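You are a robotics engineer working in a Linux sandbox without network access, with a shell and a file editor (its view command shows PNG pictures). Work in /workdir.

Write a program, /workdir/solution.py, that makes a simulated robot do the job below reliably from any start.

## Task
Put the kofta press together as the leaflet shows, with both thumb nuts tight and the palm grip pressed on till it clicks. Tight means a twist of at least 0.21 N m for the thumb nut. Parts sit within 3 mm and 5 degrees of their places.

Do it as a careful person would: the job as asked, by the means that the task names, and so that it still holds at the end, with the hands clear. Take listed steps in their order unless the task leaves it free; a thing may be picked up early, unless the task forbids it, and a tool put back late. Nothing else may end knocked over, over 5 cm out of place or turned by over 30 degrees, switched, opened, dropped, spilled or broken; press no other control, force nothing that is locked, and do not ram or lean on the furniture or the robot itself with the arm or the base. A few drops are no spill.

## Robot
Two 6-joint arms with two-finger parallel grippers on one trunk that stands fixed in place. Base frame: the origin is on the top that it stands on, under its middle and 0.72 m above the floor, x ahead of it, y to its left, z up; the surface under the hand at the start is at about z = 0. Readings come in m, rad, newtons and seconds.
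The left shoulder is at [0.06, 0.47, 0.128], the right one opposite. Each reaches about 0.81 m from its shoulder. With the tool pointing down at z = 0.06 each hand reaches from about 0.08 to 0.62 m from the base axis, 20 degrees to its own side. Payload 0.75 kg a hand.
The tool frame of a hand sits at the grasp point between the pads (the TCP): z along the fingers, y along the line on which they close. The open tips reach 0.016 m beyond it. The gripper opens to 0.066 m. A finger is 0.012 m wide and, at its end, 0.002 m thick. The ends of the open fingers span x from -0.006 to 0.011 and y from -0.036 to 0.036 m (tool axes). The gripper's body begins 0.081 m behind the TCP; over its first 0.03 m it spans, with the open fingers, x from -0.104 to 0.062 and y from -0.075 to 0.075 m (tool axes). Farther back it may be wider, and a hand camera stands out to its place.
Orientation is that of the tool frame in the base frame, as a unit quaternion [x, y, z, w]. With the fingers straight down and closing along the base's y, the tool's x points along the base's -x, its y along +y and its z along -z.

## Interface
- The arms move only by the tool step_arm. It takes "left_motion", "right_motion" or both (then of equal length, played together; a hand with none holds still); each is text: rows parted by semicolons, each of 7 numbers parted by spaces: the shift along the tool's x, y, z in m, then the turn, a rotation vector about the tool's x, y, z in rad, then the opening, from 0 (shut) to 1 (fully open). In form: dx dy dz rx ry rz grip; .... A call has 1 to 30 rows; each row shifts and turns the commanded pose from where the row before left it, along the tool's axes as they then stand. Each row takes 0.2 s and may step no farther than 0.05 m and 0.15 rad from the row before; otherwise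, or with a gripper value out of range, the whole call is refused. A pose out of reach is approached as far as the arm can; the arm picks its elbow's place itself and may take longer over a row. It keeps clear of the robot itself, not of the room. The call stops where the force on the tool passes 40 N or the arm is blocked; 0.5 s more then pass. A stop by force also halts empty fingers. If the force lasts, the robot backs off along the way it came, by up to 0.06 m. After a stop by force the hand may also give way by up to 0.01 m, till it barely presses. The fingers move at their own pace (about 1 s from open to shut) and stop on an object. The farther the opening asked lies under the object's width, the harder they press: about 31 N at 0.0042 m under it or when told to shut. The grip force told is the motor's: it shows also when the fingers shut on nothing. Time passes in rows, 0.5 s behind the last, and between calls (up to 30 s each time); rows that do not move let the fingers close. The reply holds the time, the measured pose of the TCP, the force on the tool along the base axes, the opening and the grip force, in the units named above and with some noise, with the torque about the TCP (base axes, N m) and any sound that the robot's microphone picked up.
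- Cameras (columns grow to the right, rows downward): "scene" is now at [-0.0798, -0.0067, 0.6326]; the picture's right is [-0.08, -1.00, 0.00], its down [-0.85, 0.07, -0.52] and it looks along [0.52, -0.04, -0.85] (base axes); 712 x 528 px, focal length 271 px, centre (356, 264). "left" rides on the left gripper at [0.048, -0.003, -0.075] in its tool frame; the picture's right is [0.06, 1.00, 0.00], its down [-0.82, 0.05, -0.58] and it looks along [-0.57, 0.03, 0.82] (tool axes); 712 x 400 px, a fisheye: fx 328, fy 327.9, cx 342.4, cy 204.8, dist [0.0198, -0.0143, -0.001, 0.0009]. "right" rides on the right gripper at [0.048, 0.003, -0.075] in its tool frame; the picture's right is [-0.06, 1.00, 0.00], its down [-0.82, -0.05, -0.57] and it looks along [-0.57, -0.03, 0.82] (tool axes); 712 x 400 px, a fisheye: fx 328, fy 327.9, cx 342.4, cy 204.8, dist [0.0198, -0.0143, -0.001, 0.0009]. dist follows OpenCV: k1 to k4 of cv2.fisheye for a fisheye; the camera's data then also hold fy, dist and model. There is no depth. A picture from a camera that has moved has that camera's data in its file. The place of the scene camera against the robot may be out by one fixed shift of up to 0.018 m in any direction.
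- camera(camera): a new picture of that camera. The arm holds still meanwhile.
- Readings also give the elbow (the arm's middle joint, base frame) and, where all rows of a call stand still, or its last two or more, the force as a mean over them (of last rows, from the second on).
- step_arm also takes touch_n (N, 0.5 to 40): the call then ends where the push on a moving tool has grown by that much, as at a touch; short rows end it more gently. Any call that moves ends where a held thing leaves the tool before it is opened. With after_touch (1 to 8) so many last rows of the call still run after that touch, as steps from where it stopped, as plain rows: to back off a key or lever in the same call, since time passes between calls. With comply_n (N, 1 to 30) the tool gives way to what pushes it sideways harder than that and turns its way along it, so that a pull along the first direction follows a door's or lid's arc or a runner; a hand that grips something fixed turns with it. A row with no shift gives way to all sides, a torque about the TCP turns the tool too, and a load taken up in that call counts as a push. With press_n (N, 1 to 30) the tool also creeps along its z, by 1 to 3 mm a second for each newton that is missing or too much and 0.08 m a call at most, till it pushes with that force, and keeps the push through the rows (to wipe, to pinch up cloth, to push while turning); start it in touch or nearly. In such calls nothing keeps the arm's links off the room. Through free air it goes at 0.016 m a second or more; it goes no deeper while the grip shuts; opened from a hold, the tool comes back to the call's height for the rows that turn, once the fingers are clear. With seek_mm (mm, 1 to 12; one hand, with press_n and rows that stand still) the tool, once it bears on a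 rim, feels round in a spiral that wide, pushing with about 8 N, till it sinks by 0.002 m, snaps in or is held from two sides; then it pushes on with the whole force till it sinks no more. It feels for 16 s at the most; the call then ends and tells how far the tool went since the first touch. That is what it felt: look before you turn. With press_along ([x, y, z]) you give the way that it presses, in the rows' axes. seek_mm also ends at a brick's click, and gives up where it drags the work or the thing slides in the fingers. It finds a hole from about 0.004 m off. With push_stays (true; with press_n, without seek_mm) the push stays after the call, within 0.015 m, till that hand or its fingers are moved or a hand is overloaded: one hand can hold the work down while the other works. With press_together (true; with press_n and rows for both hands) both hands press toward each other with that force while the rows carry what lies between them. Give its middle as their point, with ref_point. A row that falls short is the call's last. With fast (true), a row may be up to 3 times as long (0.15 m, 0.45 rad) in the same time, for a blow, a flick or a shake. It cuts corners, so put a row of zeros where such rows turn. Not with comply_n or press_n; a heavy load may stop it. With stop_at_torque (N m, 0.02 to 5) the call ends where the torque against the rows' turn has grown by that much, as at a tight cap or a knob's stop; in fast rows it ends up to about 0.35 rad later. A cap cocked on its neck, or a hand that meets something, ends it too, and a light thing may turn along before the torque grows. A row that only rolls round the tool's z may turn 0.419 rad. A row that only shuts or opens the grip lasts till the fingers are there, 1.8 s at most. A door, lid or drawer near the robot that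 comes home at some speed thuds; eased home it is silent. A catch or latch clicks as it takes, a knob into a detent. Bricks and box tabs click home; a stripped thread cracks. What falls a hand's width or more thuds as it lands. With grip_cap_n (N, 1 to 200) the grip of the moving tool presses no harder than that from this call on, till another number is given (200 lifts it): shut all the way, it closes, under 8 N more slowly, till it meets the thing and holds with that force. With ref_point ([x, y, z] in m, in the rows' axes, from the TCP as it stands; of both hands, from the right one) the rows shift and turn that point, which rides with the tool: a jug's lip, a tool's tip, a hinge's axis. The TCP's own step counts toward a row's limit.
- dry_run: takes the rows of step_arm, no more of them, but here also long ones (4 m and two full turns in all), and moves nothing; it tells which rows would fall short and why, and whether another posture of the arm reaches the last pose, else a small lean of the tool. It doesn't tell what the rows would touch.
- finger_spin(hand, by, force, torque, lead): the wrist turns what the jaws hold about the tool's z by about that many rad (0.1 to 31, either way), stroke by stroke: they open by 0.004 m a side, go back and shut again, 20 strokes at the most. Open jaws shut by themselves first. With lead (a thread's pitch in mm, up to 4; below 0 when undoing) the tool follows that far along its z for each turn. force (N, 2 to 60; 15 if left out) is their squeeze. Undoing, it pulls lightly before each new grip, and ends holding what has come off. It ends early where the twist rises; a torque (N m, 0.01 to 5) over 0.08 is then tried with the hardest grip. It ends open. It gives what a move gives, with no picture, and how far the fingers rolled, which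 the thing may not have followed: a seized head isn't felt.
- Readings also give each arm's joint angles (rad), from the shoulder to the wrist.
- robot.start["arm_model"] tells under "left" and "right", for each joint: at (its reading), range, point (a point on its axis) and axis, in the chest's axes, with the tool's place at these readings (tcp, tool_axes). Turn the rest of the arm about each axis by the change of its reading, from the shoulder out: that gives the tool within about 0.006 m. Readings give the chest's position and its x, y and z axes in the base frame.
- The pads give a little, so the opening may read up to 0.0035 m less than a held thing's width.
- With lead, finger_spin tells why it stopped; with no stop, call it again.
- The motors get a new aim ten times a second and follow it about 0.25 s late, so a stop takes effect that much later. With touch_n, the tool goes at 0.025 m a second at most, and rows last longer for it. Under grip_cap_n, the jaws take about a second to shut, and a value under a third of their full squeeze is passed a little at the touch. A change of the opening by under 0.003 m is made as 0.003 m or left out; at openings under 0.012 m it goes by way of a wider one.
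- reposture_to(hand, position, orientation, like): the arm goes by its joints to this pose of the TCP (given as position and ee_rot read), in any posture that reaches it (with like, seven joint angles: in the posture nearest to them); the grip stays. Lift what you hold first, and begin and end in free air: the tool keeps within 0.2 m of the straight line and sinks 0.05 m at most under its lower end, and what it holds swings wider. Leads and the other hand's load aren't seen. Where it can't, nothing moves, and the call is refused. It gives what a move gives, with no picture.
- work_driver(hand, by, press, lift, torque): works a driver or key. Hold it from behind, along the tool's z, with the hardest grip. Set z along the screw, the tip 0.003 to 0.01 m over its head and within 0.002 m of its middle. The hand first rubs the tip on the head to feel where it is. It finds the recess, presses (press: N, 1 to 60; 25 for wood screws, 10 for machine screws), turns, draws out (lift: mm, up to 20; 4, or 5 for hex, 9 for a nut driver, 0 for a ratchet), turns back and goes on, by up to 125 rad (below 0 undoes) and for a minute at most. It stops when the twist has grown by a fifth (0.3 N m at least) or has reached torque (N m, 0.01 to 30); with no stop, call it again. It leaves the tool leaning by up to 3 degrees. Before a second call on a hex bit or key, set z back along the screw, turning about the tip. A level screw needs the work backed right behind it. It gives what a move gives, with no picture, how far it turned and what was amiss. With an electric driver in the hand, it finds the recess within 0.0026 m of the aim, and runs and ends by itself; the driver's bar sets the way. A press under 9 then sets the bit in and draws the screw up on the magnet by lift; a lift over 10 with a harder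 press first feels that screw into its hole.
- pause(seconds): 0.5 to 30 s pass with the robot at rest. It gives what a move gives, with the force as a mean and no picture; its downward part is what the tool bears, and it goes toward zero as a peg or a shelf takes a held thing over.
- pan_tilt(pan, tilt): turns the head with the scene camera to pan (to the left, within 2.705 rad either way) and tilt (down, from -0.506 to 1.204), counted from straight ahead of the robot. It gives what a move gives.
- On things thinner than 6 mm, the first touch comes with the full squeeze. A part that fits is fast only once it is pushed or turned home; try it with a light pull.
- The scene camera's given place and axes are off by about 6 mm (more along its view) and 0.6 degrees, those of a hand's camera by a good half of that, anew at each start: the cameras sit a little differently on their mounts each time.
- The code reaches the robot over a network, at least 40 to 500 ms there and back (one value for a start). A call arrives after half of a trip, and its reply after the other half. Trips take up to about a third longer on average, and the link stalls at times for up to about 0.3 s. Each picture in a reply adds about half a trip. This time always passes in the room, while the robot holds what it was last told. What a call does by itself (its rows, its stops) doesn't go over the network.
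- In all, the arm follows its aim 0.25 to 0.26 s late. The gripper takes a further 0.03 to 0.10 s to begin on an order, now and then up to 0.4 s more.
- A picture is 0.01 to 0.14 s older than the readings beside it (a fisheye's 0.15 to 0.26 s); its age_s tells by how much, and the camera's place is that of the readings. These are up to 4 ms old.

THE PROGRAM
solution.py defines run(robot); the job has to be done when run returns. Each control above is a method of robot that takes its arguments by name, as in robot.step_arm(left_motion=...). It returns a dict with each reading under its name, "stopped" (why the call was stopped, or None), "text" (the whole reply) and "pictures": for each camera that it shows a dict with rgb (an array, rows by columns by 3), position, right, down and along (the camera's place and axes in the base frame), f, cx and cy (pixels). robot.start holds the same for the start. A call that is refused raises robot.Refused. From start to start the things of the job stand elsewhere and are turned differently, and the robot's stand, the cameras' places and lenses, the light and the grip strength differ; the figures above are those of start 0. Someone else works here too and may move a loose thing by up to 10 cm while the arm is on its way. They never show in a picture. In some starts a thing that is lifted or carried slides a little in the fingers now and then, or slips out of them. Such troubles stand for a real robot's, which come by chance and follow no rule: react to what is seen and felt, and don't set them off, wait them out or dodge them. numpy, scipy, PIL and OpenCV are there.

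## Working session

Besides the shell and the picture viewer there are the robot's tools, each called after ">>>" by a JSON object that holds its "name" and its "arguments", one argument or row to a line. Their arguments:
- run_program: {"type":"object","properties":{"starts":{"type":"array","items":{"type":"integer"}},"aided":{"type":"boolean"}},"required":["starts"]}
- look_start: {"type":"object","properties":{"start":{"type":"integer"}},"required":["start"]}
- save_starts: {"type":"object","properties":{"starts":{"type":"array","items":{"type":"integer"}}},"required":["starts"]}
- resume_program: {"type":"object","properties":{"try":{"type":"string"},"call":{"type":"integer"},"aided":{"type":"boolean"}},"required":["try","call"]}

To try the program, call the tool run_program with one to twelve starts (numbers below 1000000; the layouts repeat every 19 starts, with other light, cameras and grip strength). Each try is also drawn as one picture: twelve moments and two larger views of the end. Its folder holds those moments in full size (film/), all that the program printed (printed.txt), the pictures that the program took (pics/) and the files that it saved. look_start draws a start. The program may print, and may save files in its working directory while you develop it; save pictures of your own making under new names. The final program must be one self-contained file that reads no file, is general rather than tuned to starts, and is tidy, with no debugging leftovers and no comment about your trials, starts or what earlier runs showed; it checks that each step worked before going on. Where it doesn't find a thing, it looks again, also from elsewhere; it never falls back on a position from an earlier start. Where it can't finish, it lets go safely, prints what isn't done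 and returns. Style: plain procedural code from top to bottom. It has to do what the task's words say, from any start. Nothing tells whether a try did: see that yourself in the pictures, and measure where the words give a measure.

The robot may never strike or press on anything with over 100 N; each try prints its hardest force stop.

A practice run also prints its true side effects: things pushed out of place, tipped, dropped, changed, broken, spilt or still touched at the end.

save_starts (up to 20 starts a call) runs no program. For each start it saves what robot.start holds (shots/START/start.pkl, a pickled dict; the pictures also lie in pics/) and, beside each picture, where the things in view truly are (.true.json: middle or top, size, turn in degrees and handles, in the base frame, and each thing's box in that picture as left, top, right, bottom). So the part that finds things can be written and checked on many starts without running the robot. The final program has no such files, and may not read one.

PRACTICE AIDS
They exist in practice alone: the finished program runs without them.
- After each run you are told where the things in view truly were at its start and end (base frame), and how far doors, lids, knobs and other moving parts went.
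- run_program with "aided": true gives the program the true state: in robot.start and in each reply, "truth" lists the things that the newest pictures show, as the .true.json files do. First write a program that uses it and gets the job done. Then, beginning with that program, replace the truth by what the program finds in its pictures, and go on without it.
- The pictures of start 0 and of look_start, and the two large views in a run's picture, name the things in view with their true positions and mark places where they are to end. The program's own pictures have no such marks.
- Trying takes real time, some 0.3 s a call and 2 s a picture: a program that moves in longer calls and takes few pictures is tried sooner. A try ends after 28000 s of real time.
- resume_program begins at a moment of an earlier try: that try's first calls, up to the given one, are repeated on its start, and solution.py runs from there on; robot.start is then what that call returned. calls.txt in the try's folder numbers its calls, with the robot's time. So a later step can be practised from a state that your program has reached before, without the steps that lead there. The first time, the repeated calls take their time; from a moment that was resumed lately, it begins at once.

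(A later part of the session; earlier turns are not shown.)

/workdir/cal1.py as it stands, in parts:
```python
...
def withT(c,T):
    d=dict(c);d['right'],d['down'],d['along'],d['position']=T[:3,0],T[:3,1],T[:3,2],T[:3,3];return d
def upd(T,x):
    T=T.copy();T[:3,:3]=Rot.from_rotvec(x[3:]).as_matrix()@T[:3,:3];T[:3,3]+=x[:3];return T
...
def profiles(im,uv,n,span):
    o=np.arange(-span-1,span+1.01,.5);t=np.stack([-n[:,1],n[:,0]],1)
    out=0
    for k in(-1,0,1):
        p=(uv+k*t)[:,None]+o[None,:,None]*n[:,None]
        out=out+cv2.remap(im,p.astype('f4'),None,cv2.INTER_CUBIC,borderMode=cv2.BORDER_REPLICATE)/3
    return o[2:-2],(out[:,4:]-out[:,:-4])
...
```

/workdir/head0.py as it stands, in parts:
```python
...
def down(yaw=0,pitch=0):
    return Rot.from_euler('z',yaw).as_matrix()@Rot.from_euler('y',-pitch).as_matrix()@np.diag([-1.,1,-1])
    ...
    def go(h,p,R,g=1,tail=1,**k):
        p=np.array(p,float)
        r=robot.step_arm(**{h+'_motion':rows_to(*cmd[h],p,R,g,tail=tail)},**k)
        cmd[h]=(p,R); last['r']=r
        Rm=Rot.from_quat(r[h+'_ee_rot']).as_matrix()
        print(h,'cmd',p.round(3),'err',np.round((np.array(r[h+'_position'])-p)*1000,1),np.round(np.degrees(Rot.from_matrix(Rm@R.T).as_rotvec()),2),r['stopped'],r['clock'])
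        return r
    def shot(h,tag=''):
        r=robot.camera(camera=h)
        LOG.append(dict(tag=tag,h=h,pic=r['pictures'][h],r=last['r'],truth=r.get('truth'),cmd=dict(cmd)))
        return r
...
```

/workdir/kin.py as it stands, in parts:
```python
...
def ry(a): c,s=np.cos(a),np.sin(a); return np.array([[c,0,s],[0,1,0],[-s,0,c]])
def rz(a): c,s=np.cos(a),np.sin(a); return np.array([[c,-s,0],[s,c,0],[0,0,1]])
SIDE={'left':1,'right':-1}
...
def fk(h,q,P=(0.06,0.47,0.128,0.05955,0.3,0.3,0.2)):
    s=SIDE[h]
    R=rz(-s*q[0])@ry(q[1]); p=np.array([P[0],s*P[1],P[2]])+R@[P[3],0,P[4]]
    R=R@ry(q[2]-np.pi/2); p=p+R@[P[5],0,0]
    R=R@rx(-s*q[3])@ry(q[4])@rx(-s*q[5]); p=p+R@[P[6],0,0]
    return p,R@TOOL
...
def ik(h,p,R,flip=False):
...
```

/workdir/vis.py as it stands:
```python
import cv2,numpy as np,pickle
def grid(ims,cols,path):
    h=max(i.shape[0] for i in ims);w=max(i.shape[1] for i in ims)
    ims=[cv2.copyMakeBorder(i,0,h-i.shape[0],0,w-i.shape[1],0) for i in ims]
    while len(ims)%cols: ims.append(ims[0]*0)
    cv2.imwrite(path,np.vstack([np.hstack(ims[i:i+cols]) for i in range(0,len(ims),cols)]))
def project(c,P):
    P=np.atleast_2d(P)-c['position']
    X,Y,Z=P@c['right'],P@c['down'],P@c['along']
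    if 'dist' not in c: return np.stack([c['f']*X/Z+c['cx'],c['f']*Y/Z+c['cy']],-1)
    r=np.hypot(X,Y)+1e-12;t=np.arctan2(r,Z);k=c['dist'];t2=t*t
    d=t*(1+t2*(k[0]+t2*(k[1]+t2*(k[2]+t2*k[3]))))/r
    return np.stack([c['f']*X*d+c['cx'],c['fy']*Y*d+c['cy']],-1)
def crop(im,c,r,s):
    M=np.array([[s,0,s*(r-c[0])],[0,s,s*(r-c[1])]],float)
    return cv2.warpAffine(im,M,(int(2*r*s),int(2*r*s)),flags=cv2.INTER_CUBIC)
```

>>> {"name": "run_program", "arguments": {
  "starts": [0,1]
}}

```text
start 0: the program ran to its end; ended at 274 s after 263 calls; force stops 0; side effects: none; picture: runs/005_start0/film.png
truly, at the start (base frame, m): press base middle [0.343, 0.095, 0.096], turned 116.0 degrees; drip cup middle [0.478, -0.216, 0.01], turned -94.0 degrees; leg sleeve middle [0.366, 0.428, 0.025], turned 159.0 degrees; leg sleeve middle [0.298, 0.338, 0.037], turned -17.0 degrees; ring cradle middle [0.397, 0.3, 0.02], turned -73.0 degrees; brass nozzle middle [0.181, 0.136, 0.022], turned -52.0 degrees; steel barrel middle [0.229, -0.361, 0.04], turned -124.0 degrees; piston middle [0.327, -0.197, 0.066], turned -39.0 degrees; barrel guide middle [0.318, -0.085, 0.009], turned 175.0 degrees; yoke bar middle [0.483, 0.326, 0.02], turned -73.0 degrees; thumb nut middle [0.476, 0.066, 0.007], turned -165.0 degrees; thumb nut middle [0.238, -0.06, 0.007], turned -123.0 degrees; palm grip middle [0.501, 0.171, 0.014], turned 151.0 degrees; wooden rest middle [0.435, 0.312, 0.008], turned -73.0 degrees; drying board middle [0.252, 0.364, 0.022], turned -77.0 degrees; leaflet middle [0.671, 0.357, 0.133], turned -93.0 degrees
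truly, at the end (base frame, m): press base middle [0.343, 0.095, 0.096], turned 116.0 degrees; drip cup middle [0.478, -0.216, 0.01], turned -94.0 degrees; leg sleeve middle [0.366, 0.428, 0.025], turned 159.0 degrees; leg sleeve middle [0.298, 0.338, 0.037], turned -17.0 degrees; ring cradle middle [0.397, 0.3, 0.02], turned -73.0 degrees; brass nozzle middle [0.181, 0.136, 0.022], turned -52.0 degrees; steel barrel middle [0.229, -0.361, 0.04], turned -124.0 degrees; piston middle [0.327, -0.197, 0.066], turned -39.0 degrees; barrel guide middle [0.318, -0.085, 0.009], turned 175.0 degrees; yoke bar middle [0.483, 0.326, 0.02], turned -73.0 degrees; thumb nut middle [0.476, 0.066, 0.007], turned -165.0 degrees; thumb nut middle [0.238, -0.06, 0.007], turned -123.0 degrees; palm grip middle [0.501, 0.171, 0.014], turned 151.0 degrees; wooden rest middle [0.435, 0.312, 0.008], turned -73.0 degrees; drying board middle [0.252, 0.364, 0.022], turned -77.0 degrees; leaflet middle [0.671, 0.357, 0.133], turned -93.0 degrees
right cmd [ 0.3  -0.3   0.25] err [ 0.6  0.8 -1.5] [0.33 0.1  0.17] None 2.2
right cmd [ 0.3  -0.15  0.24] err [-3.2 -2.8  2.1] [ 0.31 -0.11  0.03] None 4.0
right cmd [ 0.25 -0.35  0.16] err [-1.3 -0.2 -1. ] [0.63 0.09 0.16] None 123.7
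right cmd [ 0.3  -0.3   0.26] err [-1.9 -3.9 -1.9] [ 0.91  0.16 -0.19] None 243.5

start 1: the program ran to its end; ended at 303 s after 263 calls; force stops 0; side effects: none; picture: runs/005_start1/film.png
truly, at the start (base frame, m): press base middle [0.412, -0.152, 0.096], turned -174.0 degrees; drip cup middle [0.214, -0.02, 0.01], turned -141.0 degrees; leg sleeve middle [0.318, 0.143, 0.025], turned 138.0 degrees; leg sleeve middle [0.354, 0.084, 0.025], turned -133.0 degrees; ring cradle middle [0.376, 0.288, 0.02], turned -77.0 degrees; brass nozzle middle [0.203, 0.296, 0.035], turned -133.0 degrees; steel barrel middle [0.244, 0.084, 0.04], turned 171.0 degrees; piston middle [0.225, -0.281, 0.066], turned -179.0 degrees; barrel guide middle [0.441, -0.294, 0.009], turned -26.0 degrees; yoke bar middle [0.464, 0.308, 0.02], turned -77.0 degrees; thumb nut middle [0.225, -0.156, 0.007], turned 79.0 degrees; thumb nut middle [0.296, 0.023, 0.007], turned 87.0 degrees; palm grip middle [0.028, -0.24, 0.014], turned -34.0 degrees; wooden rest middle [0.415, 0.297, 0.008], turned -77.0 degrees; drying board middle [0.188, 0.288, 0.022], turned -120.0 degrees; leaflet middle [0.624, 0.28, 0.133], turned -89.0 degrees
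truly, at the end (base frame, m): press base middle [0.412, -0.152, 0.096], turned -174.0 degrees; drip cup middle [0.214, -0.02, 0.01], turned -141.0 degrees; leg sleeve middle [0.318, 0.143, 0.025], turned 138.0 degrees; leg sleeve middle [0.354, 0.084, 0.025], turned -133.0 degrees; ring cradle middle [0.376, 0.288, 0.02], turned -77.0 degrees; brass nozzle middle [0.203, 0.296, 0.035], turned -133.0 degrees; steel barrel middle [0.244, 0.084, 0.04], turned 171.0 degrees; piston middle [0.225, -0.281, 0.066], turned -179.0 degrees; barrel guide middle [0.441, -0.294, 0.009], turned -26.0 degrees; yoke bar middle [0.464, 0.308, 0.02], turned -77.0 degrees; thumb nut middle [0.225, -0.156, 0.007], turned 79.0 degrees; thumb nut middle [0.296, 0.023, 0.007], turned 87.0 degrees; palm grip middle [0.028, -0.24, 0.014], turned -34.0 degrees; wooden rest middle [0.415, 0.297, 0.008], turned -77.0 degrees; drying board middle [0.188, 0.288, 0.022], turned -120.0 degrees; leaflet middle [0.624, 0.28, 0.133], turned -89.0 degrees
right cmd [ 0.3  -0.3   0.25] err [ 2.  3. -2.] [ 0.44  0.14 -0.08] None 1.9
right cmd [ 0.3  -0.15  0.24] err [-1.2  0.  -0.5] [ 0.1  -0.21 -0.13] None 3.8
right cmd [ 0.25 -0.35  0.16] err [-2.6  1.2 -0.6] [0.56 0.07 0.03] None 136.3
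right cmd [ 0.3  -0.3   0.26] err [-1.8 -2.7  0. ] [0.69 0.09 0.06] None 269.0
```

```bash
cd /workdir; python3 - <<'E'
from kin import *
import pickle
np.set_printoptions(suppress=True,linewidth=220,precision=1)
for s in (0,1):
    D=pickle.load(open(f'runs/005_start{s}/steps.pkl','rb'))
    Q=np.array([ik(h,np.array(r[h+'_position']),Rot.from_quat(r[h+'_ee_rot']).as_matrix()) for h,q,r in D]);C=np.array([q for h,q,r in D])
    Qj=np.array([np.delete(r[h+'_joint angles'],2) for h,q,r in D])
    for b in range(12 if s==0 else 6):
        j=b%6;sl=slice(19*b,19*b+19)
        print(s,j,' '.join('%3.0f'%v for v in (Qj[sl,j]-C[19*b+18,j])*1000))
    for i in range(228,259,2):
        h,q,r=D[i];print((np.array(r[h+'_position'])-fk(h,q)[0])*1000,(Q[i]-q)*1000,r['right_force'])
E
```

```text
0 0   3   5   7  10  19  19  19  19  14  10   5   2  -4  -7 -12 -16 -18 -23  -5
0 1  -9  -6  -4   1   3  14  14  14  14  12  12   8   8  -0  -4  -9 -18 -18 -16
0 2  12  15  19  22  28  29  31  29  24  19  15  12  10   5   5   3  -4  -9   5
0 3   7   7  17  23  30  35  33  24  24  17   9   7   0  -9  -9 -16 -24 -33  -3
0 4  -0  -0   8  14  22  28  28  28  15  15   3   3  -7  -7 -21 -21 -30 -30  -2
0 5   3   3   8  15  20  29  29  22  15   8   8   3  -8 -15 -24 -24 -30 -37  -6
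0 0 -23 -23 -22  -9  -2  -2  -4  -6 -16 -23 -23 -18 -22 -30 -39 -39 -39 -46 -32
0 1 -14  -9  -7  -0  -0   7   7   7   5   2  -5  -5 -12 -14 -19 -23 -30 -35 -19
0 2  10  17  21  23  28  30  30  30  26  26  24  17  16  10   7   0   0  -7  10
0 3  34  46  49  55  58  58  63  63  42  44  34  34  37  34  25  25  13  13  36
0 4  -4   3   3  13  17  27  27  22  15  15   4   1  -4 -11 -17 -27 -27 -36 -17
0 5 -34 -34 -34 -20  -1  -8  -8 -40 -36 -27 -47 -52 -47 -54 -52 -52 -87 -87 -41
[-1.8 -3.8 -1.7] [-15.5 -17.7  23.   12.2 -13.3 -11.2] [-2.4, -2.5, -2.9]
[-0.3 -3.4  3.1] [-17.8 -14.6   4.   12.9  -1.8 -13.6] [0.4, 0.0, 2.4]
[-0.3 -3.1  3.2] [-16.9 -14.3   3.4  12.9  -1.4 -13.1] [0.1, 0.7, 1.8]
[-0.2 -3.1  3. ] [-16.2 -12.7   2.5  11.6   0.4 -12.7] [1.2, -0.1, 2.0]
[-0.3 -2.9  2.9] [-15.8 -11.7   1.8  12.2   1.9 -10.8] [2.0, 0.6, 1.9]
[-0.4 -3.   2.6] [-15.9 -12.3   3.4  12.2   0.9 -11.2] [0.2, 1.1, 2.3]
[-0.3 -3.2  4.4] [-16.3 -14.3  -0.7  11.6   5.1 -11.8] [0.3, 0.0, 1.7]
[-0.4 -3.1  4.5] [-16.7 -16.4   1.1  13.    2.9 -12.7] [0.5, -0.3, 2.4]
[-1.6 -3.3  3.4] [-14.9 -20.    8.3  13.   -0.6 -13.2] [-0.8, 0.3, 3.0]
[-1.  -3.1  3.7] [-15.5 -18.5   5.8  13.    0.3 -14.2] [0.7, -0.2, 2.5]
[-1.8 -3.4  4.6] [-14.8 -22.    6.3  13.1   3.4 -11.8] [-0.1, -0.9, 2.8]
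[-0.8 -1.5  4.4] [-11.4 -16.1   1.1  13.1   2.5 -10.7] [-0.3, -0.1, 2.3]
[-0.5 -1.7  3.6] [-12.5 -15.4   3.2  13.2  -0.2 -12.2] [0.2, -0.1, 1.5]
[-0.8 -2.   3.1] [-11.9 -14.8   4.3  11.9   0.6 -11.3] [-0.8, -0.1, 1.5]
[-1.  -2.   2.6] [-11.5 -14.9   6.1  11.9  -1.1 -10.9] [-0.3, -0.3, 1.6]
[-1.  -1.9  2.2] [ -9.9 -14.1   6.6   9.9  -1.9  -8.9] [-0.2, -0.1, 0.9]
1 0   3   3  10  12  15  22  22  21  17  10   7   7   3  -7 -11 -12 -16 -25  -0
1 1  -2  -2   5   7   8  15  15  15  15  15  15  14   3   3  -0  -6 -16 -16 -16
1 2  10  12  14  24  24  28  28  28  24  17  17  15  14   7  -4  -4  -4 -11   5
1 3   7   7  16  24  24  31  31  24  17  17  12   5  -2  -9 -14 -21 -28 -35  -2
1 4  -0  -0   7  24  24  24  24  19  19  15   7   7  -0  -9 -13 -23 -23 -35 -11
1 5   3  11  11  18  25  32  32  25  13  13   6  -1  -1  -8 -15 -24 -24 -32 -11
[-1.7 -2.5 -0. ] [-11.1 -12.9  12.6  10.9  -5.3 -11.3] [-2.3, -2.7, -2.8]
[-0.3 -1.6  2.9] [-11.8  -9.7  -0.1  11.6  -0.1 -12.1] [0.8, 0.9, 1.9]
[-0.6 -1.5  2.7] [-10.   -9.   -0.2  10.2   1.7 -10.7] [0.1, 0.2, 2.0]
[-0.3 -0.9  2.9] [-8.5 -8.5 -1.3  9.6  0.5 -9.5] [0.9, -0.6, 1.6]
[-0.7 -1.4  2.8] [-9.9 -8.3 -1.2 10.8  4.  -8.7] [1.7, 0.9, 2.5]
[-1.1 -1.5  2.3] [-9.4 -9.7  1.9 10.8  2.3 -8.5] [1.9, 0.1, 2.0]
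[-0.9 -1.7  3.6] [ -8.6 -10.9  -1.3   8.3   5.4  -7.8] [1.9, 0.7, 1.4]
[-1.1 -1.6  3.6] [ -7.6 -12.8   0.5   7.7   3.5  -6.9] [0.1, -0.7, 1.1]
[-1.1 -1.6  4. ] [ -8.4 -14.9   1.3   9.1   2.4  -8.1] [1.0, 0.4, 1.7]
[-0.7 -1.3  3.9] [ -8.  -14.9   1.6   8.5   0.1  -7.8] [0.5, -0.4, 1.8]
[-0.1 -0.7  3.8] [ -7.5 -12.4  -0.5   8.5  -0.3  -7.5] [0.2, -0.4, 2.3]
[ 0.3 -0.6  3.4] [ -8.  -11.2  -0.3   8.6  -1.6  -8.3] [0.7, -0.4, 2.1]
[-1.3 -1.4  3.8] [ -7.5 -16.4   3.4   9.2   1.7  -8.2] [0.4, 1.0, 2.0]
[-1.2 -1.3  3.2] [ -7.8 -14.2   3.3   9.9   1.5  -9.3] [0.5, -0.8, 1.8]
[-1.3 -1.3  2.7] [ -7.6 -14.1   5.    9.9  -0.2  -9.1] [-0.2, -0.6, 1.1]
[-1.3 -1.4  2.3] [ -7.  -12.4   4.5   8.5   1.  -10.1] [-1.4, -0.3, 1.3]
```

```bash
cd /workdir; cat kin.py head0.py > solution.py; cat >> solution.py <<'E'
def body(robot,go,shot,cmd):
    T={}
    for t in robot.start['truth']: T.setdefault(t['name'],[]).append(np.array(t['centre']))
    go('left',[0.3,0.3,0.3],down(0,0));go('right',[0.3,-0.3,0.3],down(0,0))
    for g in (1,0.75,0.5,0.25,0):
        go('right',[0.3,-0.3,0.3],down(0,0),g=g,tail=6);shot('right',f'open{g}')
        go('left',[0.3,0.3,0.3],down(0,0),g=g,tail=6);shot('left',f'open{g}')
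    go('left',[0.25,0.10,0.33],down(-1.57,0.95))
    for yaw,g in((0,1),(0,0),(1.57,1),(1.57,0.3),(0.8,1)):
        go('right',[0.25,-0.1,0.25],down(yaw,0),g=g,tail=6);shot('left','hand')
    go('right',[0.25,-0.45,0.3],down(0,0))
    go('left',[0.25,0.3,0.3],down(-1,0))
    go('right',[0.25,-0.45,0.3],down(0,0))
E
```

```text
(no output)
```

>>> {"name": "run_program", "arguments": {
  "starts": [0],
  "aided": true
}}

```text
start 0: the program ran to its end; ended at 54 s after 36 calls; force stops 0; side effects: none; picture: runs/006_start0/film.png
truly, at the start (base frame, m): press base middle [0.343, 0.095, 0.096], turned 116.0 degrees; drip cup middle [0.478, -0.216, 0.01], turned -94.0 degrees; leg sleeve middle [0.366, 0.428, 0.025], turned 159.0 degrees; leg sleeve middle [0.298, 0.338, 0.037], turned -17.0 degrees; ring cradle middle [0.397, 0.3, 0.02], turned -73.0 degrees; brass nozzle middle [0.181, 0.136, 0.022], turned -52.0 degrees; steel barrel middle [0.229, -0.361, 0.04], turned -124.0 degrees; piston middle [0.327, -0.197, 0.066], turned -39.0 degrees; barrel guide middle [0.318, -0.085, 0.009], turned 175.0 degrees; yoke bar middle [0.483, 0.326, 0.02], turned -73.0 degrees; thumb nut middle [0.476, 0.066, 0.007], turned -165.0 degrees; thumb nut middle [0.238, -0.06, 0.007], turned -123.0 degrees; palm grip middle [0.501, 0.171, 0.014], turned 151.0 degrees; wooden rest middle [0.435, 0.312, 0.008], turned -73.0 degrees; drying board middle [0.252, 0.364, 0.022], turned -77.0 degrees; leaflet middle [0.671, 0.357, 0.133], turned -93.0 degrees
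truly, at the end (base frame, m): press base middle [0.343, 0.095, 0.096], turned 116.0 degrees; drip cup middle [0.478, -0.216, 0.01], turned -94.0 degrees; leg sleeve middle [0.366, 0.428, 0.025], turned 159.0 degrees; leg sleeve middle [0.298, 0.338, 0.037], turned -17.0 degrees; ring cradle middle [0.397, 0.3, 0.02], turned -73.0 degrees; brass nozzle middle [0.181, 0.136, 0.022], turned -52.0 degrees; steel barrel middle [0.229, -0.361, 0.04], turned -124.0 degrees; piston middle [0.327, -0.197, 0.066], turned -39.0 degrees; barrel guide middle [0.318, -0.085, 0.009], turned 175.0 degrees; yoke bar middle [0.483, 0.326, 0.02], turned -73.0 degrees; thumb nut middle [0.476, 0.066, 0.007], turned -165.0 degrees; thumb nut middle [0.238, -0.06, 0.007], turned -123.0 degrees; palm grip middle [0.501, 0.171, 0.014], turned 151.0 degrees; drying board middle [0.252, 0.364, 0.022], turned -77.0 degrees; wooden rest middle [0.435, 0.312, 0.008], turned -73.0 degrees
left cmd [0.3 0.3 0.3] err [ 3.2 -3.9 -3.3] [ 0.11  0.23 -0.11] None 1.4
right cmd [ 0.3 -0.3  0.3] err [2.2 1.2 0.5] [ 0.23 -0.11 -0.11] None 3.6
right cmd [ 0.3 -0.3  0.3] err [1.7 0.7 0.5] [0.23 0.   0.  ] None 5.7
left cmd [0.3 0.3 0.3] err [ 2.7 -3.2 -3.4] [ 0.23  0.23 -0.11] None 7.9
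right cmd [ 0.3 -0.3  0.3] err [1.3 0.4 0.3] [0.34 0.23 0.  ] None 10.3
left cmd [0.3 0.3 0.3] err [ 2.3 -2.8 -3.5] [ 0.23  0.23 -0.11] None 12.8
right cmd [ 0.3 -0.3  0.3] err [ 1.  -0.5  0.5] [ 0.23  0.11 -0.11] None 15.4
left cmd [0.3 0.3 0.3] err [ 1.9 -2.3 -3.6] [ 0.23  0.23 -0.11] None 17.9
right cmd [ 0.3 -0.3  0.3] err [0.3 0.  0.4] [0.46 0.34 0.  ] None 20.3
left cmd [0.3 0.3 0.3] err [ 1.9 -2.2 -3.5] [ 0.    0.23 -0.11] None 22.7
right cmd [ 0.3 -0.3  0.3] err [ 0.5 -0.9  0.5] [ 0.34  0.23 -0.11] None 25.2
left cmd [0.3 0.3 0.3] err [ 1.8 -2.  -3.3] [ 0.    0.23 -0.11] None 27.8
left cmd [0.25 0.1  0.33] err [-0.1  1.9 -0.6] [ 0.18 -0.62 -0.  ] None 31.4
right cmd [ 0.25 -0.1   0.25] err [-0.7 -4.8  2.4] [0.11 0.   0.46] None 34.5
right cmd [ 0.25 -0.1   0.25] err [-0.7 -4.6  2.4] [ 0.11  0.   -0.11] None 37.5
right cmd [ 0.25 -0.1   0.25] err [ 0.2 -2.9  2.5] [ 0.24 -0.08 -0.12] None 41.9
right cmd [ 0.25 -0.1   0.25] err [ 0.3 -2.6  2.6] [ 0.24 -0.08 -0.12] None 44.8
right cmd [ 0.25 -0.1   0.25] err [ 0.5 -2.4  2.6] [ 0.24 -0.27  0.21] None 48.0
right cmd [ 0.25 -0.45  0.3 ] err [ 2.  -2.4 -0.8] [ 1.03 -0.11  0.23] None 50.8
left cmd [0.25 0.3  0.3 ] err [-1.9  0.2 -0.7] [-0.21 -0.15  0.07] None 53.2
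right cmd [ 0.25 -0.45  0.3 ] err [ 1.6 -2.4 -1. ] [1.03 0.   0.23] None 54.3
```

```bash
cd /workdir; python3 - <<'E'
from vis import *
L=pickle.load(open('/workdir/runs/006_start0/log.pkl','rb'))
print([(l['tag'],l['r'][l['h']+'_grip_width']) for l in L])
g=lambda l:(255*(l['pic']['rgb'][...,::-1]/255.)**.6).astype('u1')
grid([g(l) for l in L[1:10:2]],3,'v/a.png')
grid([g(l)[::-1,::-1][:,100:620] for l in L[10:]],3,'v/b.png')
E
```

```text
[('open1', 0.0661), ('open1', 0.0661), ('open0.75', 0.05), ('open0.75', 0.05), ('open0.5', 0.0329), ('open0.5', 0.0329), ('open0.25', 0.0171), ('open0.25', 0.0161), ('open0', 0.0), ('open0', 0.0), ('hand', 0.0661), ('hand', 0.0661), ('hand', 0.0661), ('hand', 0.0661), ('hand', 0.0661)]
```

View /workdir/v/a.png

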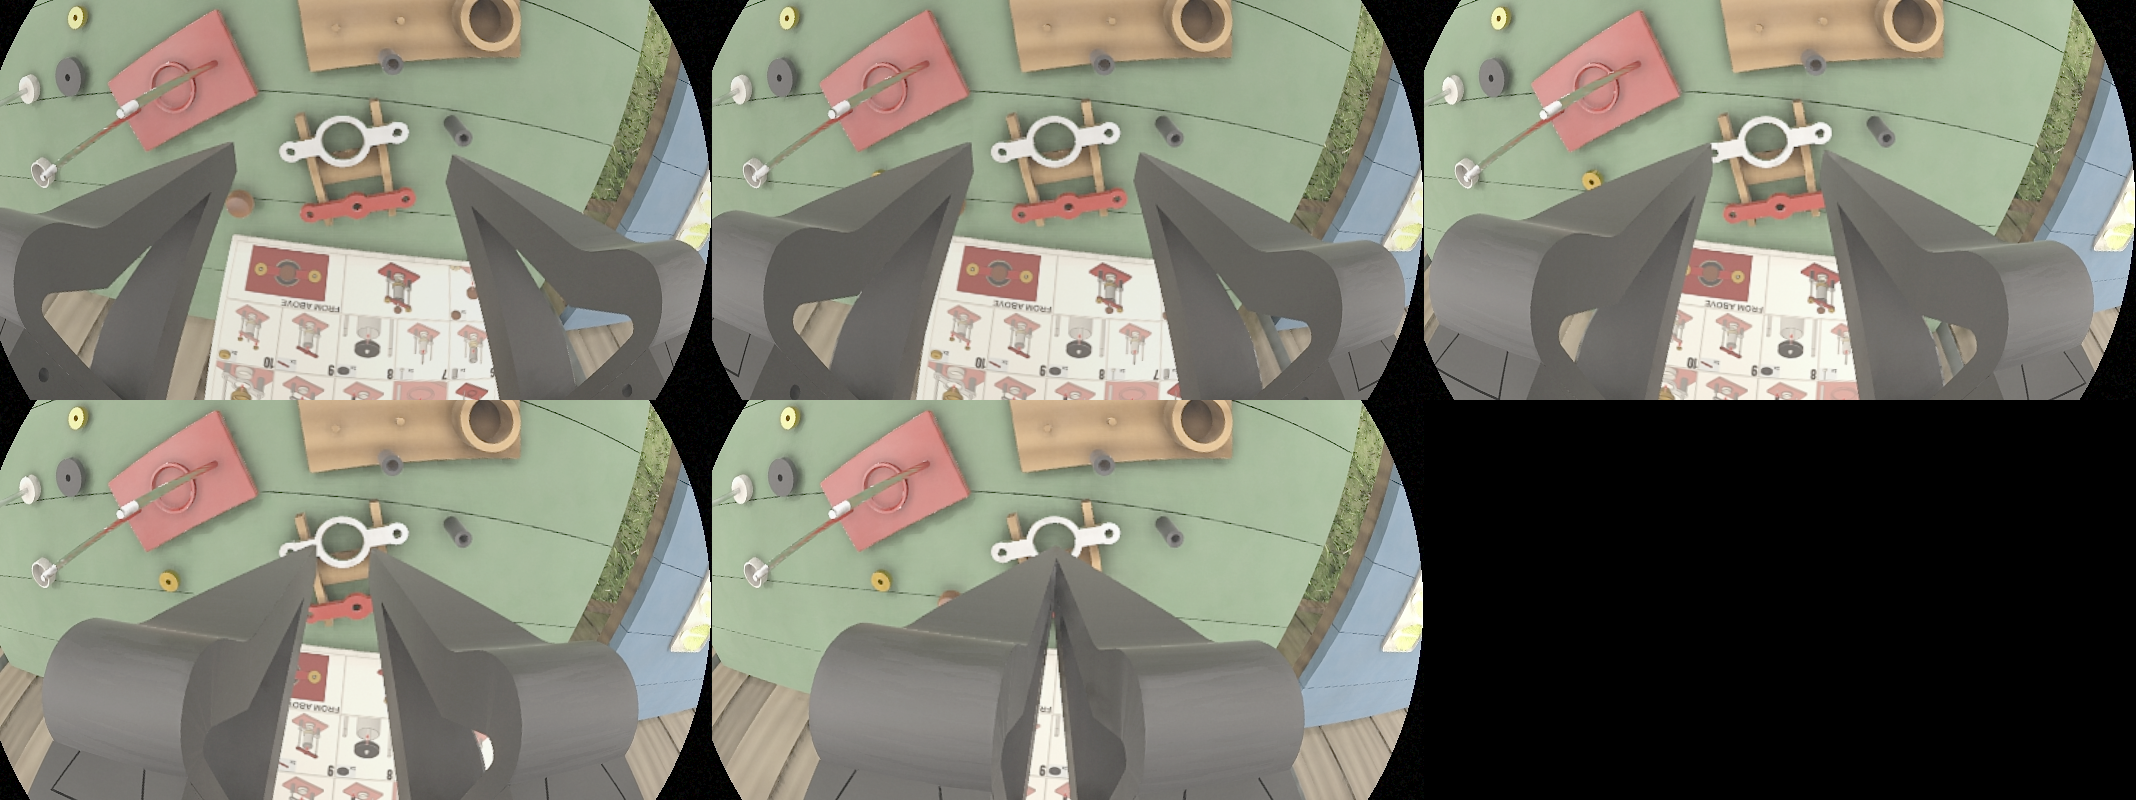

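View /workdir/v/b.png

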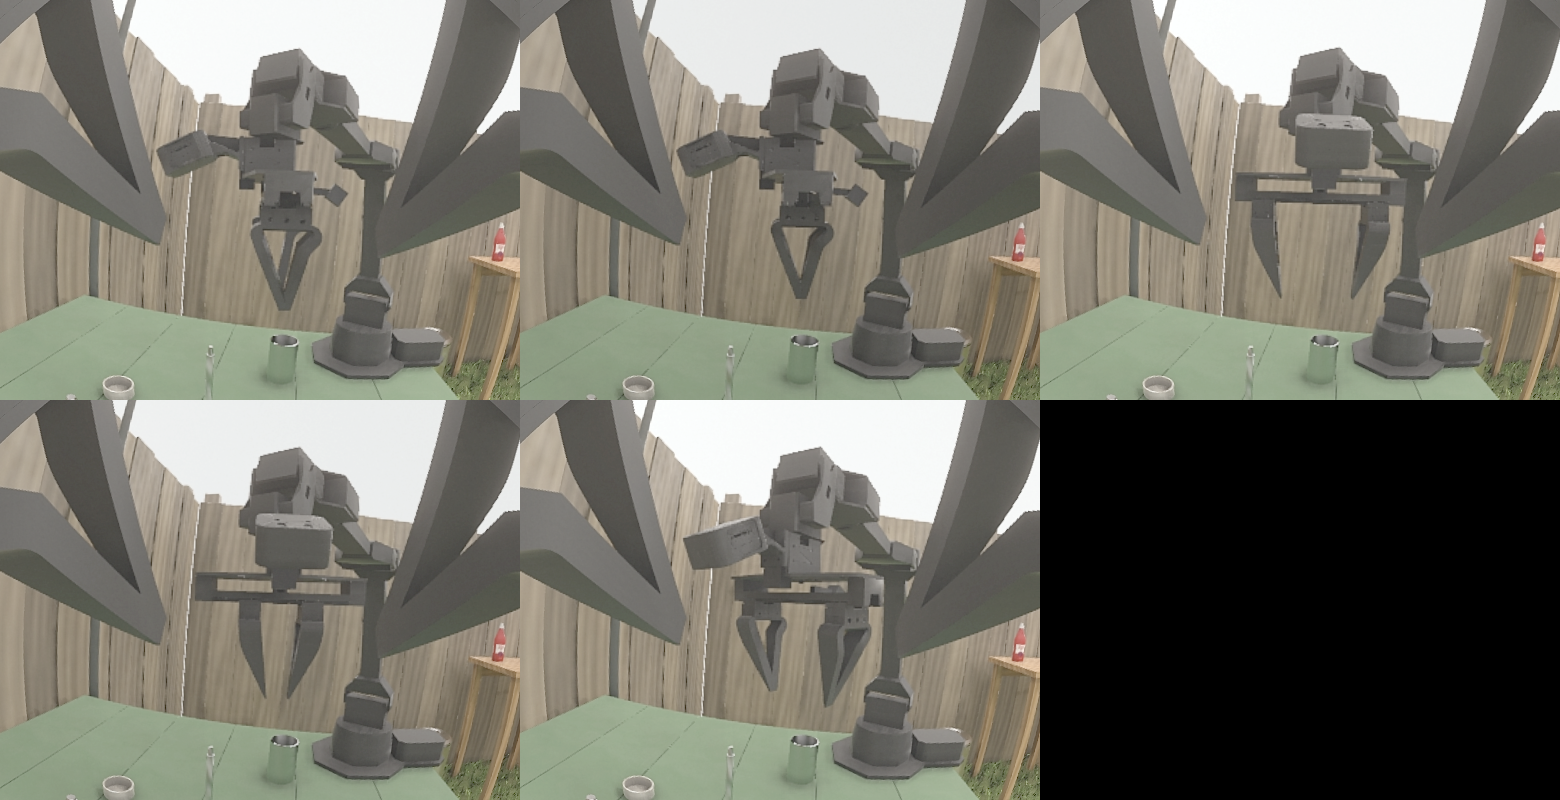

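```bash
cd /workdir; python3 - <<'E'
from cal1 import *
np.set_printoptions(suppress=True,linewidth=200,precision=3)
ims=[]
for s in range(8):
    d=pickle.load(open(f'shots/{s}/start.pkl','rb'))
    for h in SIDE:
        c=d['pictures'][h];R=Rot.from_quat(d[h+'_ee_rot']).as_matrix()
        print(s,h,(R.T@(c['position']-d[h+'_position'])*1000).round(1),R.T@c['right'],R.T@c['along'],c['f'],c['cx'],c['cy'],c['dist'][:2])
    c=d['pictures']['left'];im=c['rgb'][...,::-1]
    ims.append(np.hstack([crop(im,(230,165),35,3),crop(im,(455,175),35,3)]))
L=pickle.load(open('/workdir/runs/006_start0/log.pkl','rb'))
grid(ims,4,'v/a.png')
E
```

```text
0 left [ 49.2  -3.  -74.6] [ 0.06   0.998 -0.002] [-0.572  0.036  0.819] 328.0 342.4 204.8 [ 0.02  -0.014]
0 right [ 47.2   3.2 -74.4] [-0.059  0.998 -0.001] [-0.572 -0.033  0.82 ] 328.0 342.4 204.8 [ 0.02  -0.014]
1 left [ 46.7  -3.3 -74.6] [ 0.058  0.998 -0.001] [-0.574  0.034  0.818] 328.0 342.4 204.8 [ 0.02  -0.014]
1 right [ 48.8   2.8 -74.3] [-0.061  0.998  0.   ] [-0.575 -0.035  0.818] 328.0 342.4 204.8 [ 0.02  -0.014]
2 left [ 46.8  -4.  -74.7] [ 0.061  0.998 -0.   ] [-0.572  0.035  0.819] 328.0 342.4 204.8 [ 0.02  -0.014]
2 right [ 48.6   3.  -74. ] [-0.06   0.998  0.   ] [-0.572 -0.035  0.82 ] 328.0 342.4 204.8 [ 0.02  -0.014]
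3 left [ 49.2  -1.9 -74.6] [ 0.059  0.998 -0.002] [-0.576  0.036  0.817] 328.0 342.4 204.8 [ 0.02  -0.014]
3 right [ 47.3   3.3 -74.1] [-0.061  0.998  0.001] [-0.574 -0.036  0.818] 328.0 342.4 204.8 [ 0.02  -0.014]
4 left [ 46.9  -4.5 -74.8] [ 0.061  0.998 -0.001] [-0.574  0.036  0.818] 328.0 342.4 204.8 [ 0.02  -0.014]
4 right [ 49.    3.3 -73.9] [-0.06   0.998 -0.001] [-0.574 -0.034  0.818] 328.0 342.4 204.8 [ 0.02  -0.014]
5 left [ 48.4  -3.9 -74.7] [ 0.06   0.998 -0.001] [-0.573  0.035  0.819] 328.0 342.4 204.8 [ 0.02  -0.014]
5 right [ 48.2   3.5 -74.2] [-0.06   0.998 -0.001] [-0.573 -0.034  0.819] 328.0 342.4 204.8 [ 0.02  -0.014]
6 left [ 49.4  -2.6 -74.5] [0.061 0.998 0.   ] [-0.575  0.035  0.817] 328.0 342.4 204.8 [ 0.02  -0.014]
6 right [ 47.    3.2 -74.5] [-0.062  0.998  0.001] [-0.573 -0.036  0.819] 328.0 342.4 204.8 [ 0.02  -0.014]
7 left [ 49.5  -2.3 -74.5] [0.06  0.998 0.001] [-0.573  0.034  0.819] 328.0 342.4 204.8 [ 0.02  -0.014]
7 right [ 48.9   3.1 -72.9] [-0.059  0.998  0.001] [-0.573 -0.035  0.819] 328.0 342.4 204.8 [ 0.02  -0.014]
```

View /workdir/v/a.png

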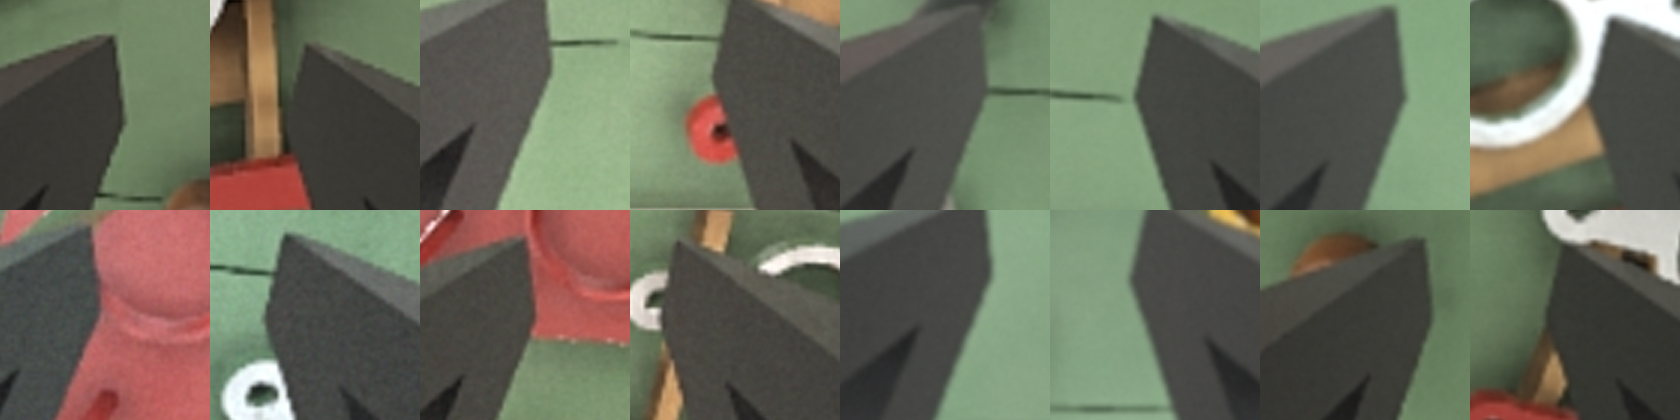

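```bash
cd /workdir; cat > fing.py <<'E'
from cal1 import *
np.set_printoptions(suppress=True,linewidth=200,precision=2)
def mount(h):
    s=SIDE[h];M=np.eye(4);M[:3,:3]=ry(-np.radians(35))@rz(np.pi/2+s*0.06)@np.eye(3)
    r=np.array([.06*s,.998,0]);a=np.array([-.5735,.0345*s,.8185]);a/=np.linalg.norm(a);r-=a*(r@a);r/=np.linalg.norm(r)
    M[:3,:3]=np.stack([r,np.cross(a,r),a],1);M[:3,3]=[.048,-.003*s,-.0745];return M
def pts(F,w):
    A=np.array([F[0],F[1],.016]);B=np.array([F[2],F[1],.016]);C=np.array([F[3],F[4],-.04]);A2=A+[0,F[7],0];D=np.array([F[5],F[6],-.03])
    P=[];T=[]
    for s in(1,-1):
        for a,b,n,lo,hi in((B,A,8,.15,.85),(C,B,25,.3,.97),(A2,D,25,.03,.8)):
            for t in np.linspace(lo,hi,n):
                P.append((a+(b-a)*t+[0,w/2,0])*[1,s,1]);T.append((b-a)*[1,s,1]*s)
    return np.array(P),np.array(T)
def meas(c,T,F,w,span):
    P,Tn=pts(F,w);cc=withT(c,T);uv=project(cc,P);t=project(cc,P+1e-3*Tn)-uv;t/=np.linalg.norm(t,axis=1)[:,None];n=np.stack([t[:,1],-t[:,0]],1)
    o,g=profiles(c['rgb'].astype('f4'),uv,n,span);s=g[...,1]*np.exp(-.5*(o/span)**2)
    j=np.clip(s.argmax(1),1,len(o)-2);i=np.arange(len(j));a,b,d=s[i,j-1],s[i,j],s[i,j+1]
    return uv+n*(o[j]+.5*np.clip(.5*(a-d)/(a-2*b+d-1e-9),-1,1))[:,None],n,(b>12)*1.
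L=pickle.load(open('/workdir/runs/006_start0/log.pkl','rb'))[:8]
V=[(l['pic'],l['h'],l['r'][l['h']+'_grip_width'],int(l['h']=='right')) for l in L]
for s in range(1,19):
    d=pickle.load(open(f'shots/{s}/start.pkl','rb'))
    for h in SIDE: V.append((d['pictures'][h],h,d[h+'_grip_width'],2*s+(h=='right')))
F=np.array([.0075,0,-.003,-.022,.004,.02,.02,.001]);X=np.zeros((38,6))
for span in(20,20,14,10,6,4,3,2,2):
    M=[meas(c,upd(mount(h),X[k]),F,w,span) for c,h,w,k in V]
    for it in range(4):
        H=np.zeros((8+228,)*2);g=np.zeros(236);al=[]
        for (c,h,w,k),m in zip(V,M):
            f=lambda z:((project(withT(c,upd(mount(h),z[8:])),pts(z[:8],w)[0])-m[0])*m[1]).sum(1)*m[2]
            z=np.r_[F,X[k]];r=f(z);J=np.stack([(f(z+1e-6*e)-r)/1e-6 for e in np.eye(14)],1);W=1/(1+(r/(span/5))**2)/(span/5)**2
            ix=np.r_[0:8,8+6*k:14+6*k];H[np.ix_(ix,ix)]+=J.T@(J*W[:,None]);g[ix]+=J.T@(r*W);al.append(r[m[2]>0])
        pr=np.r_[[0.]*8,np.tile(1/np.array([.002]*3+[.005]*3)**2,38)];x=np.r_[F,X.ravel()]
        x-=np.linalg.solve(H+np.diag(pr+1),g+pr*x);F=x[:8];X=x[8:].reshape(-1,6)
    print(span,F*1000,np.median(abs(np.concatenate(al))))
print(np.c_[X[:8,:3]*1000,np.degrees(X[:8,3:])]);print(X.mean(0)*1000,X.std(0)*1000)
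ims=[]
for c,h,w,k in V[1:8:3]+V[10:13]:
    im=c['rgb'][...,::-1].copy()
    for u in project(withT(c,upd(mount(h),X[k])),pts(F,w)[0]): cv2.circle(im,tuple(np.round(u).astype(int)),1,(0,255,255),-1)
    ims.append(im[100:,60:660])
grid(ims,3,'v/a.png')
E
python3 fing.py
```

```text
20 [  8.58  -0.19  -0.84 -22.15   5.88  18.26  22.52   3.42] 0.4655324538653837
20 [  8.92  -0.23  -0.63 -21.65   5.75  18.71  20.57   2.32] 0.29969692681964755
14 [  8.83  -0.19  -0.74 -21.58   5.72  18.48  21.16   2.65] 0.1958794580183526
10 [  8.89  -0.16  -0.79 -21.48   5.67  18.35  21.48   2.55] 0.13850185034884666
6 [  8.88  -0.1   -0.86 -21.26   5.58  18.3   21.46   2.52] 0.10212596832585276
4 [  8.89  -0.07  -0.9  -21.24   5.58  18.27  21.46   2.43] 0.08275413198462044
3 [  8.9   -0.06  -0.91 -21.24   5.58  18.25  21.5    2.36] 0.07543976711437059
2 [  8.9   -0.05  -0.92 -21.24   5.58  18.23  21.52   2.28] 0.06301497261708076
2 [  8.91  -0.05  -0.93 -21.24   5.58  18.23  21.53   2.26] 0.06250660146337231
[[ 1.   -0.04  3.24 -0.06  0.15 -0.15]
 [-1.51 -1.5  -2.48  0.23  0.22  0.38]
 [-3.05 -1.08  0.73 -0.25 -0.25 -0.44]
 [ 0.71  0.53 -3.69  0.04 -0.06  0.21]
 [-0.65 -1.65 -0.5  -0.02  0.13 -0.17]
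 [ 0.48 -1.58 -0.78  0.12 -0.03  0.41]
 [-2.53 -3.21  5.54 -0.24 -0.26  0.15]
 [-4.33 -3.38  6.03  0.21  0.17  0.27]]
[ 0.    0.1  -0.33 -1.13 -0.2  -0.  ] [2.7  2.08 3.33 3.45 3.16 4.09]
```

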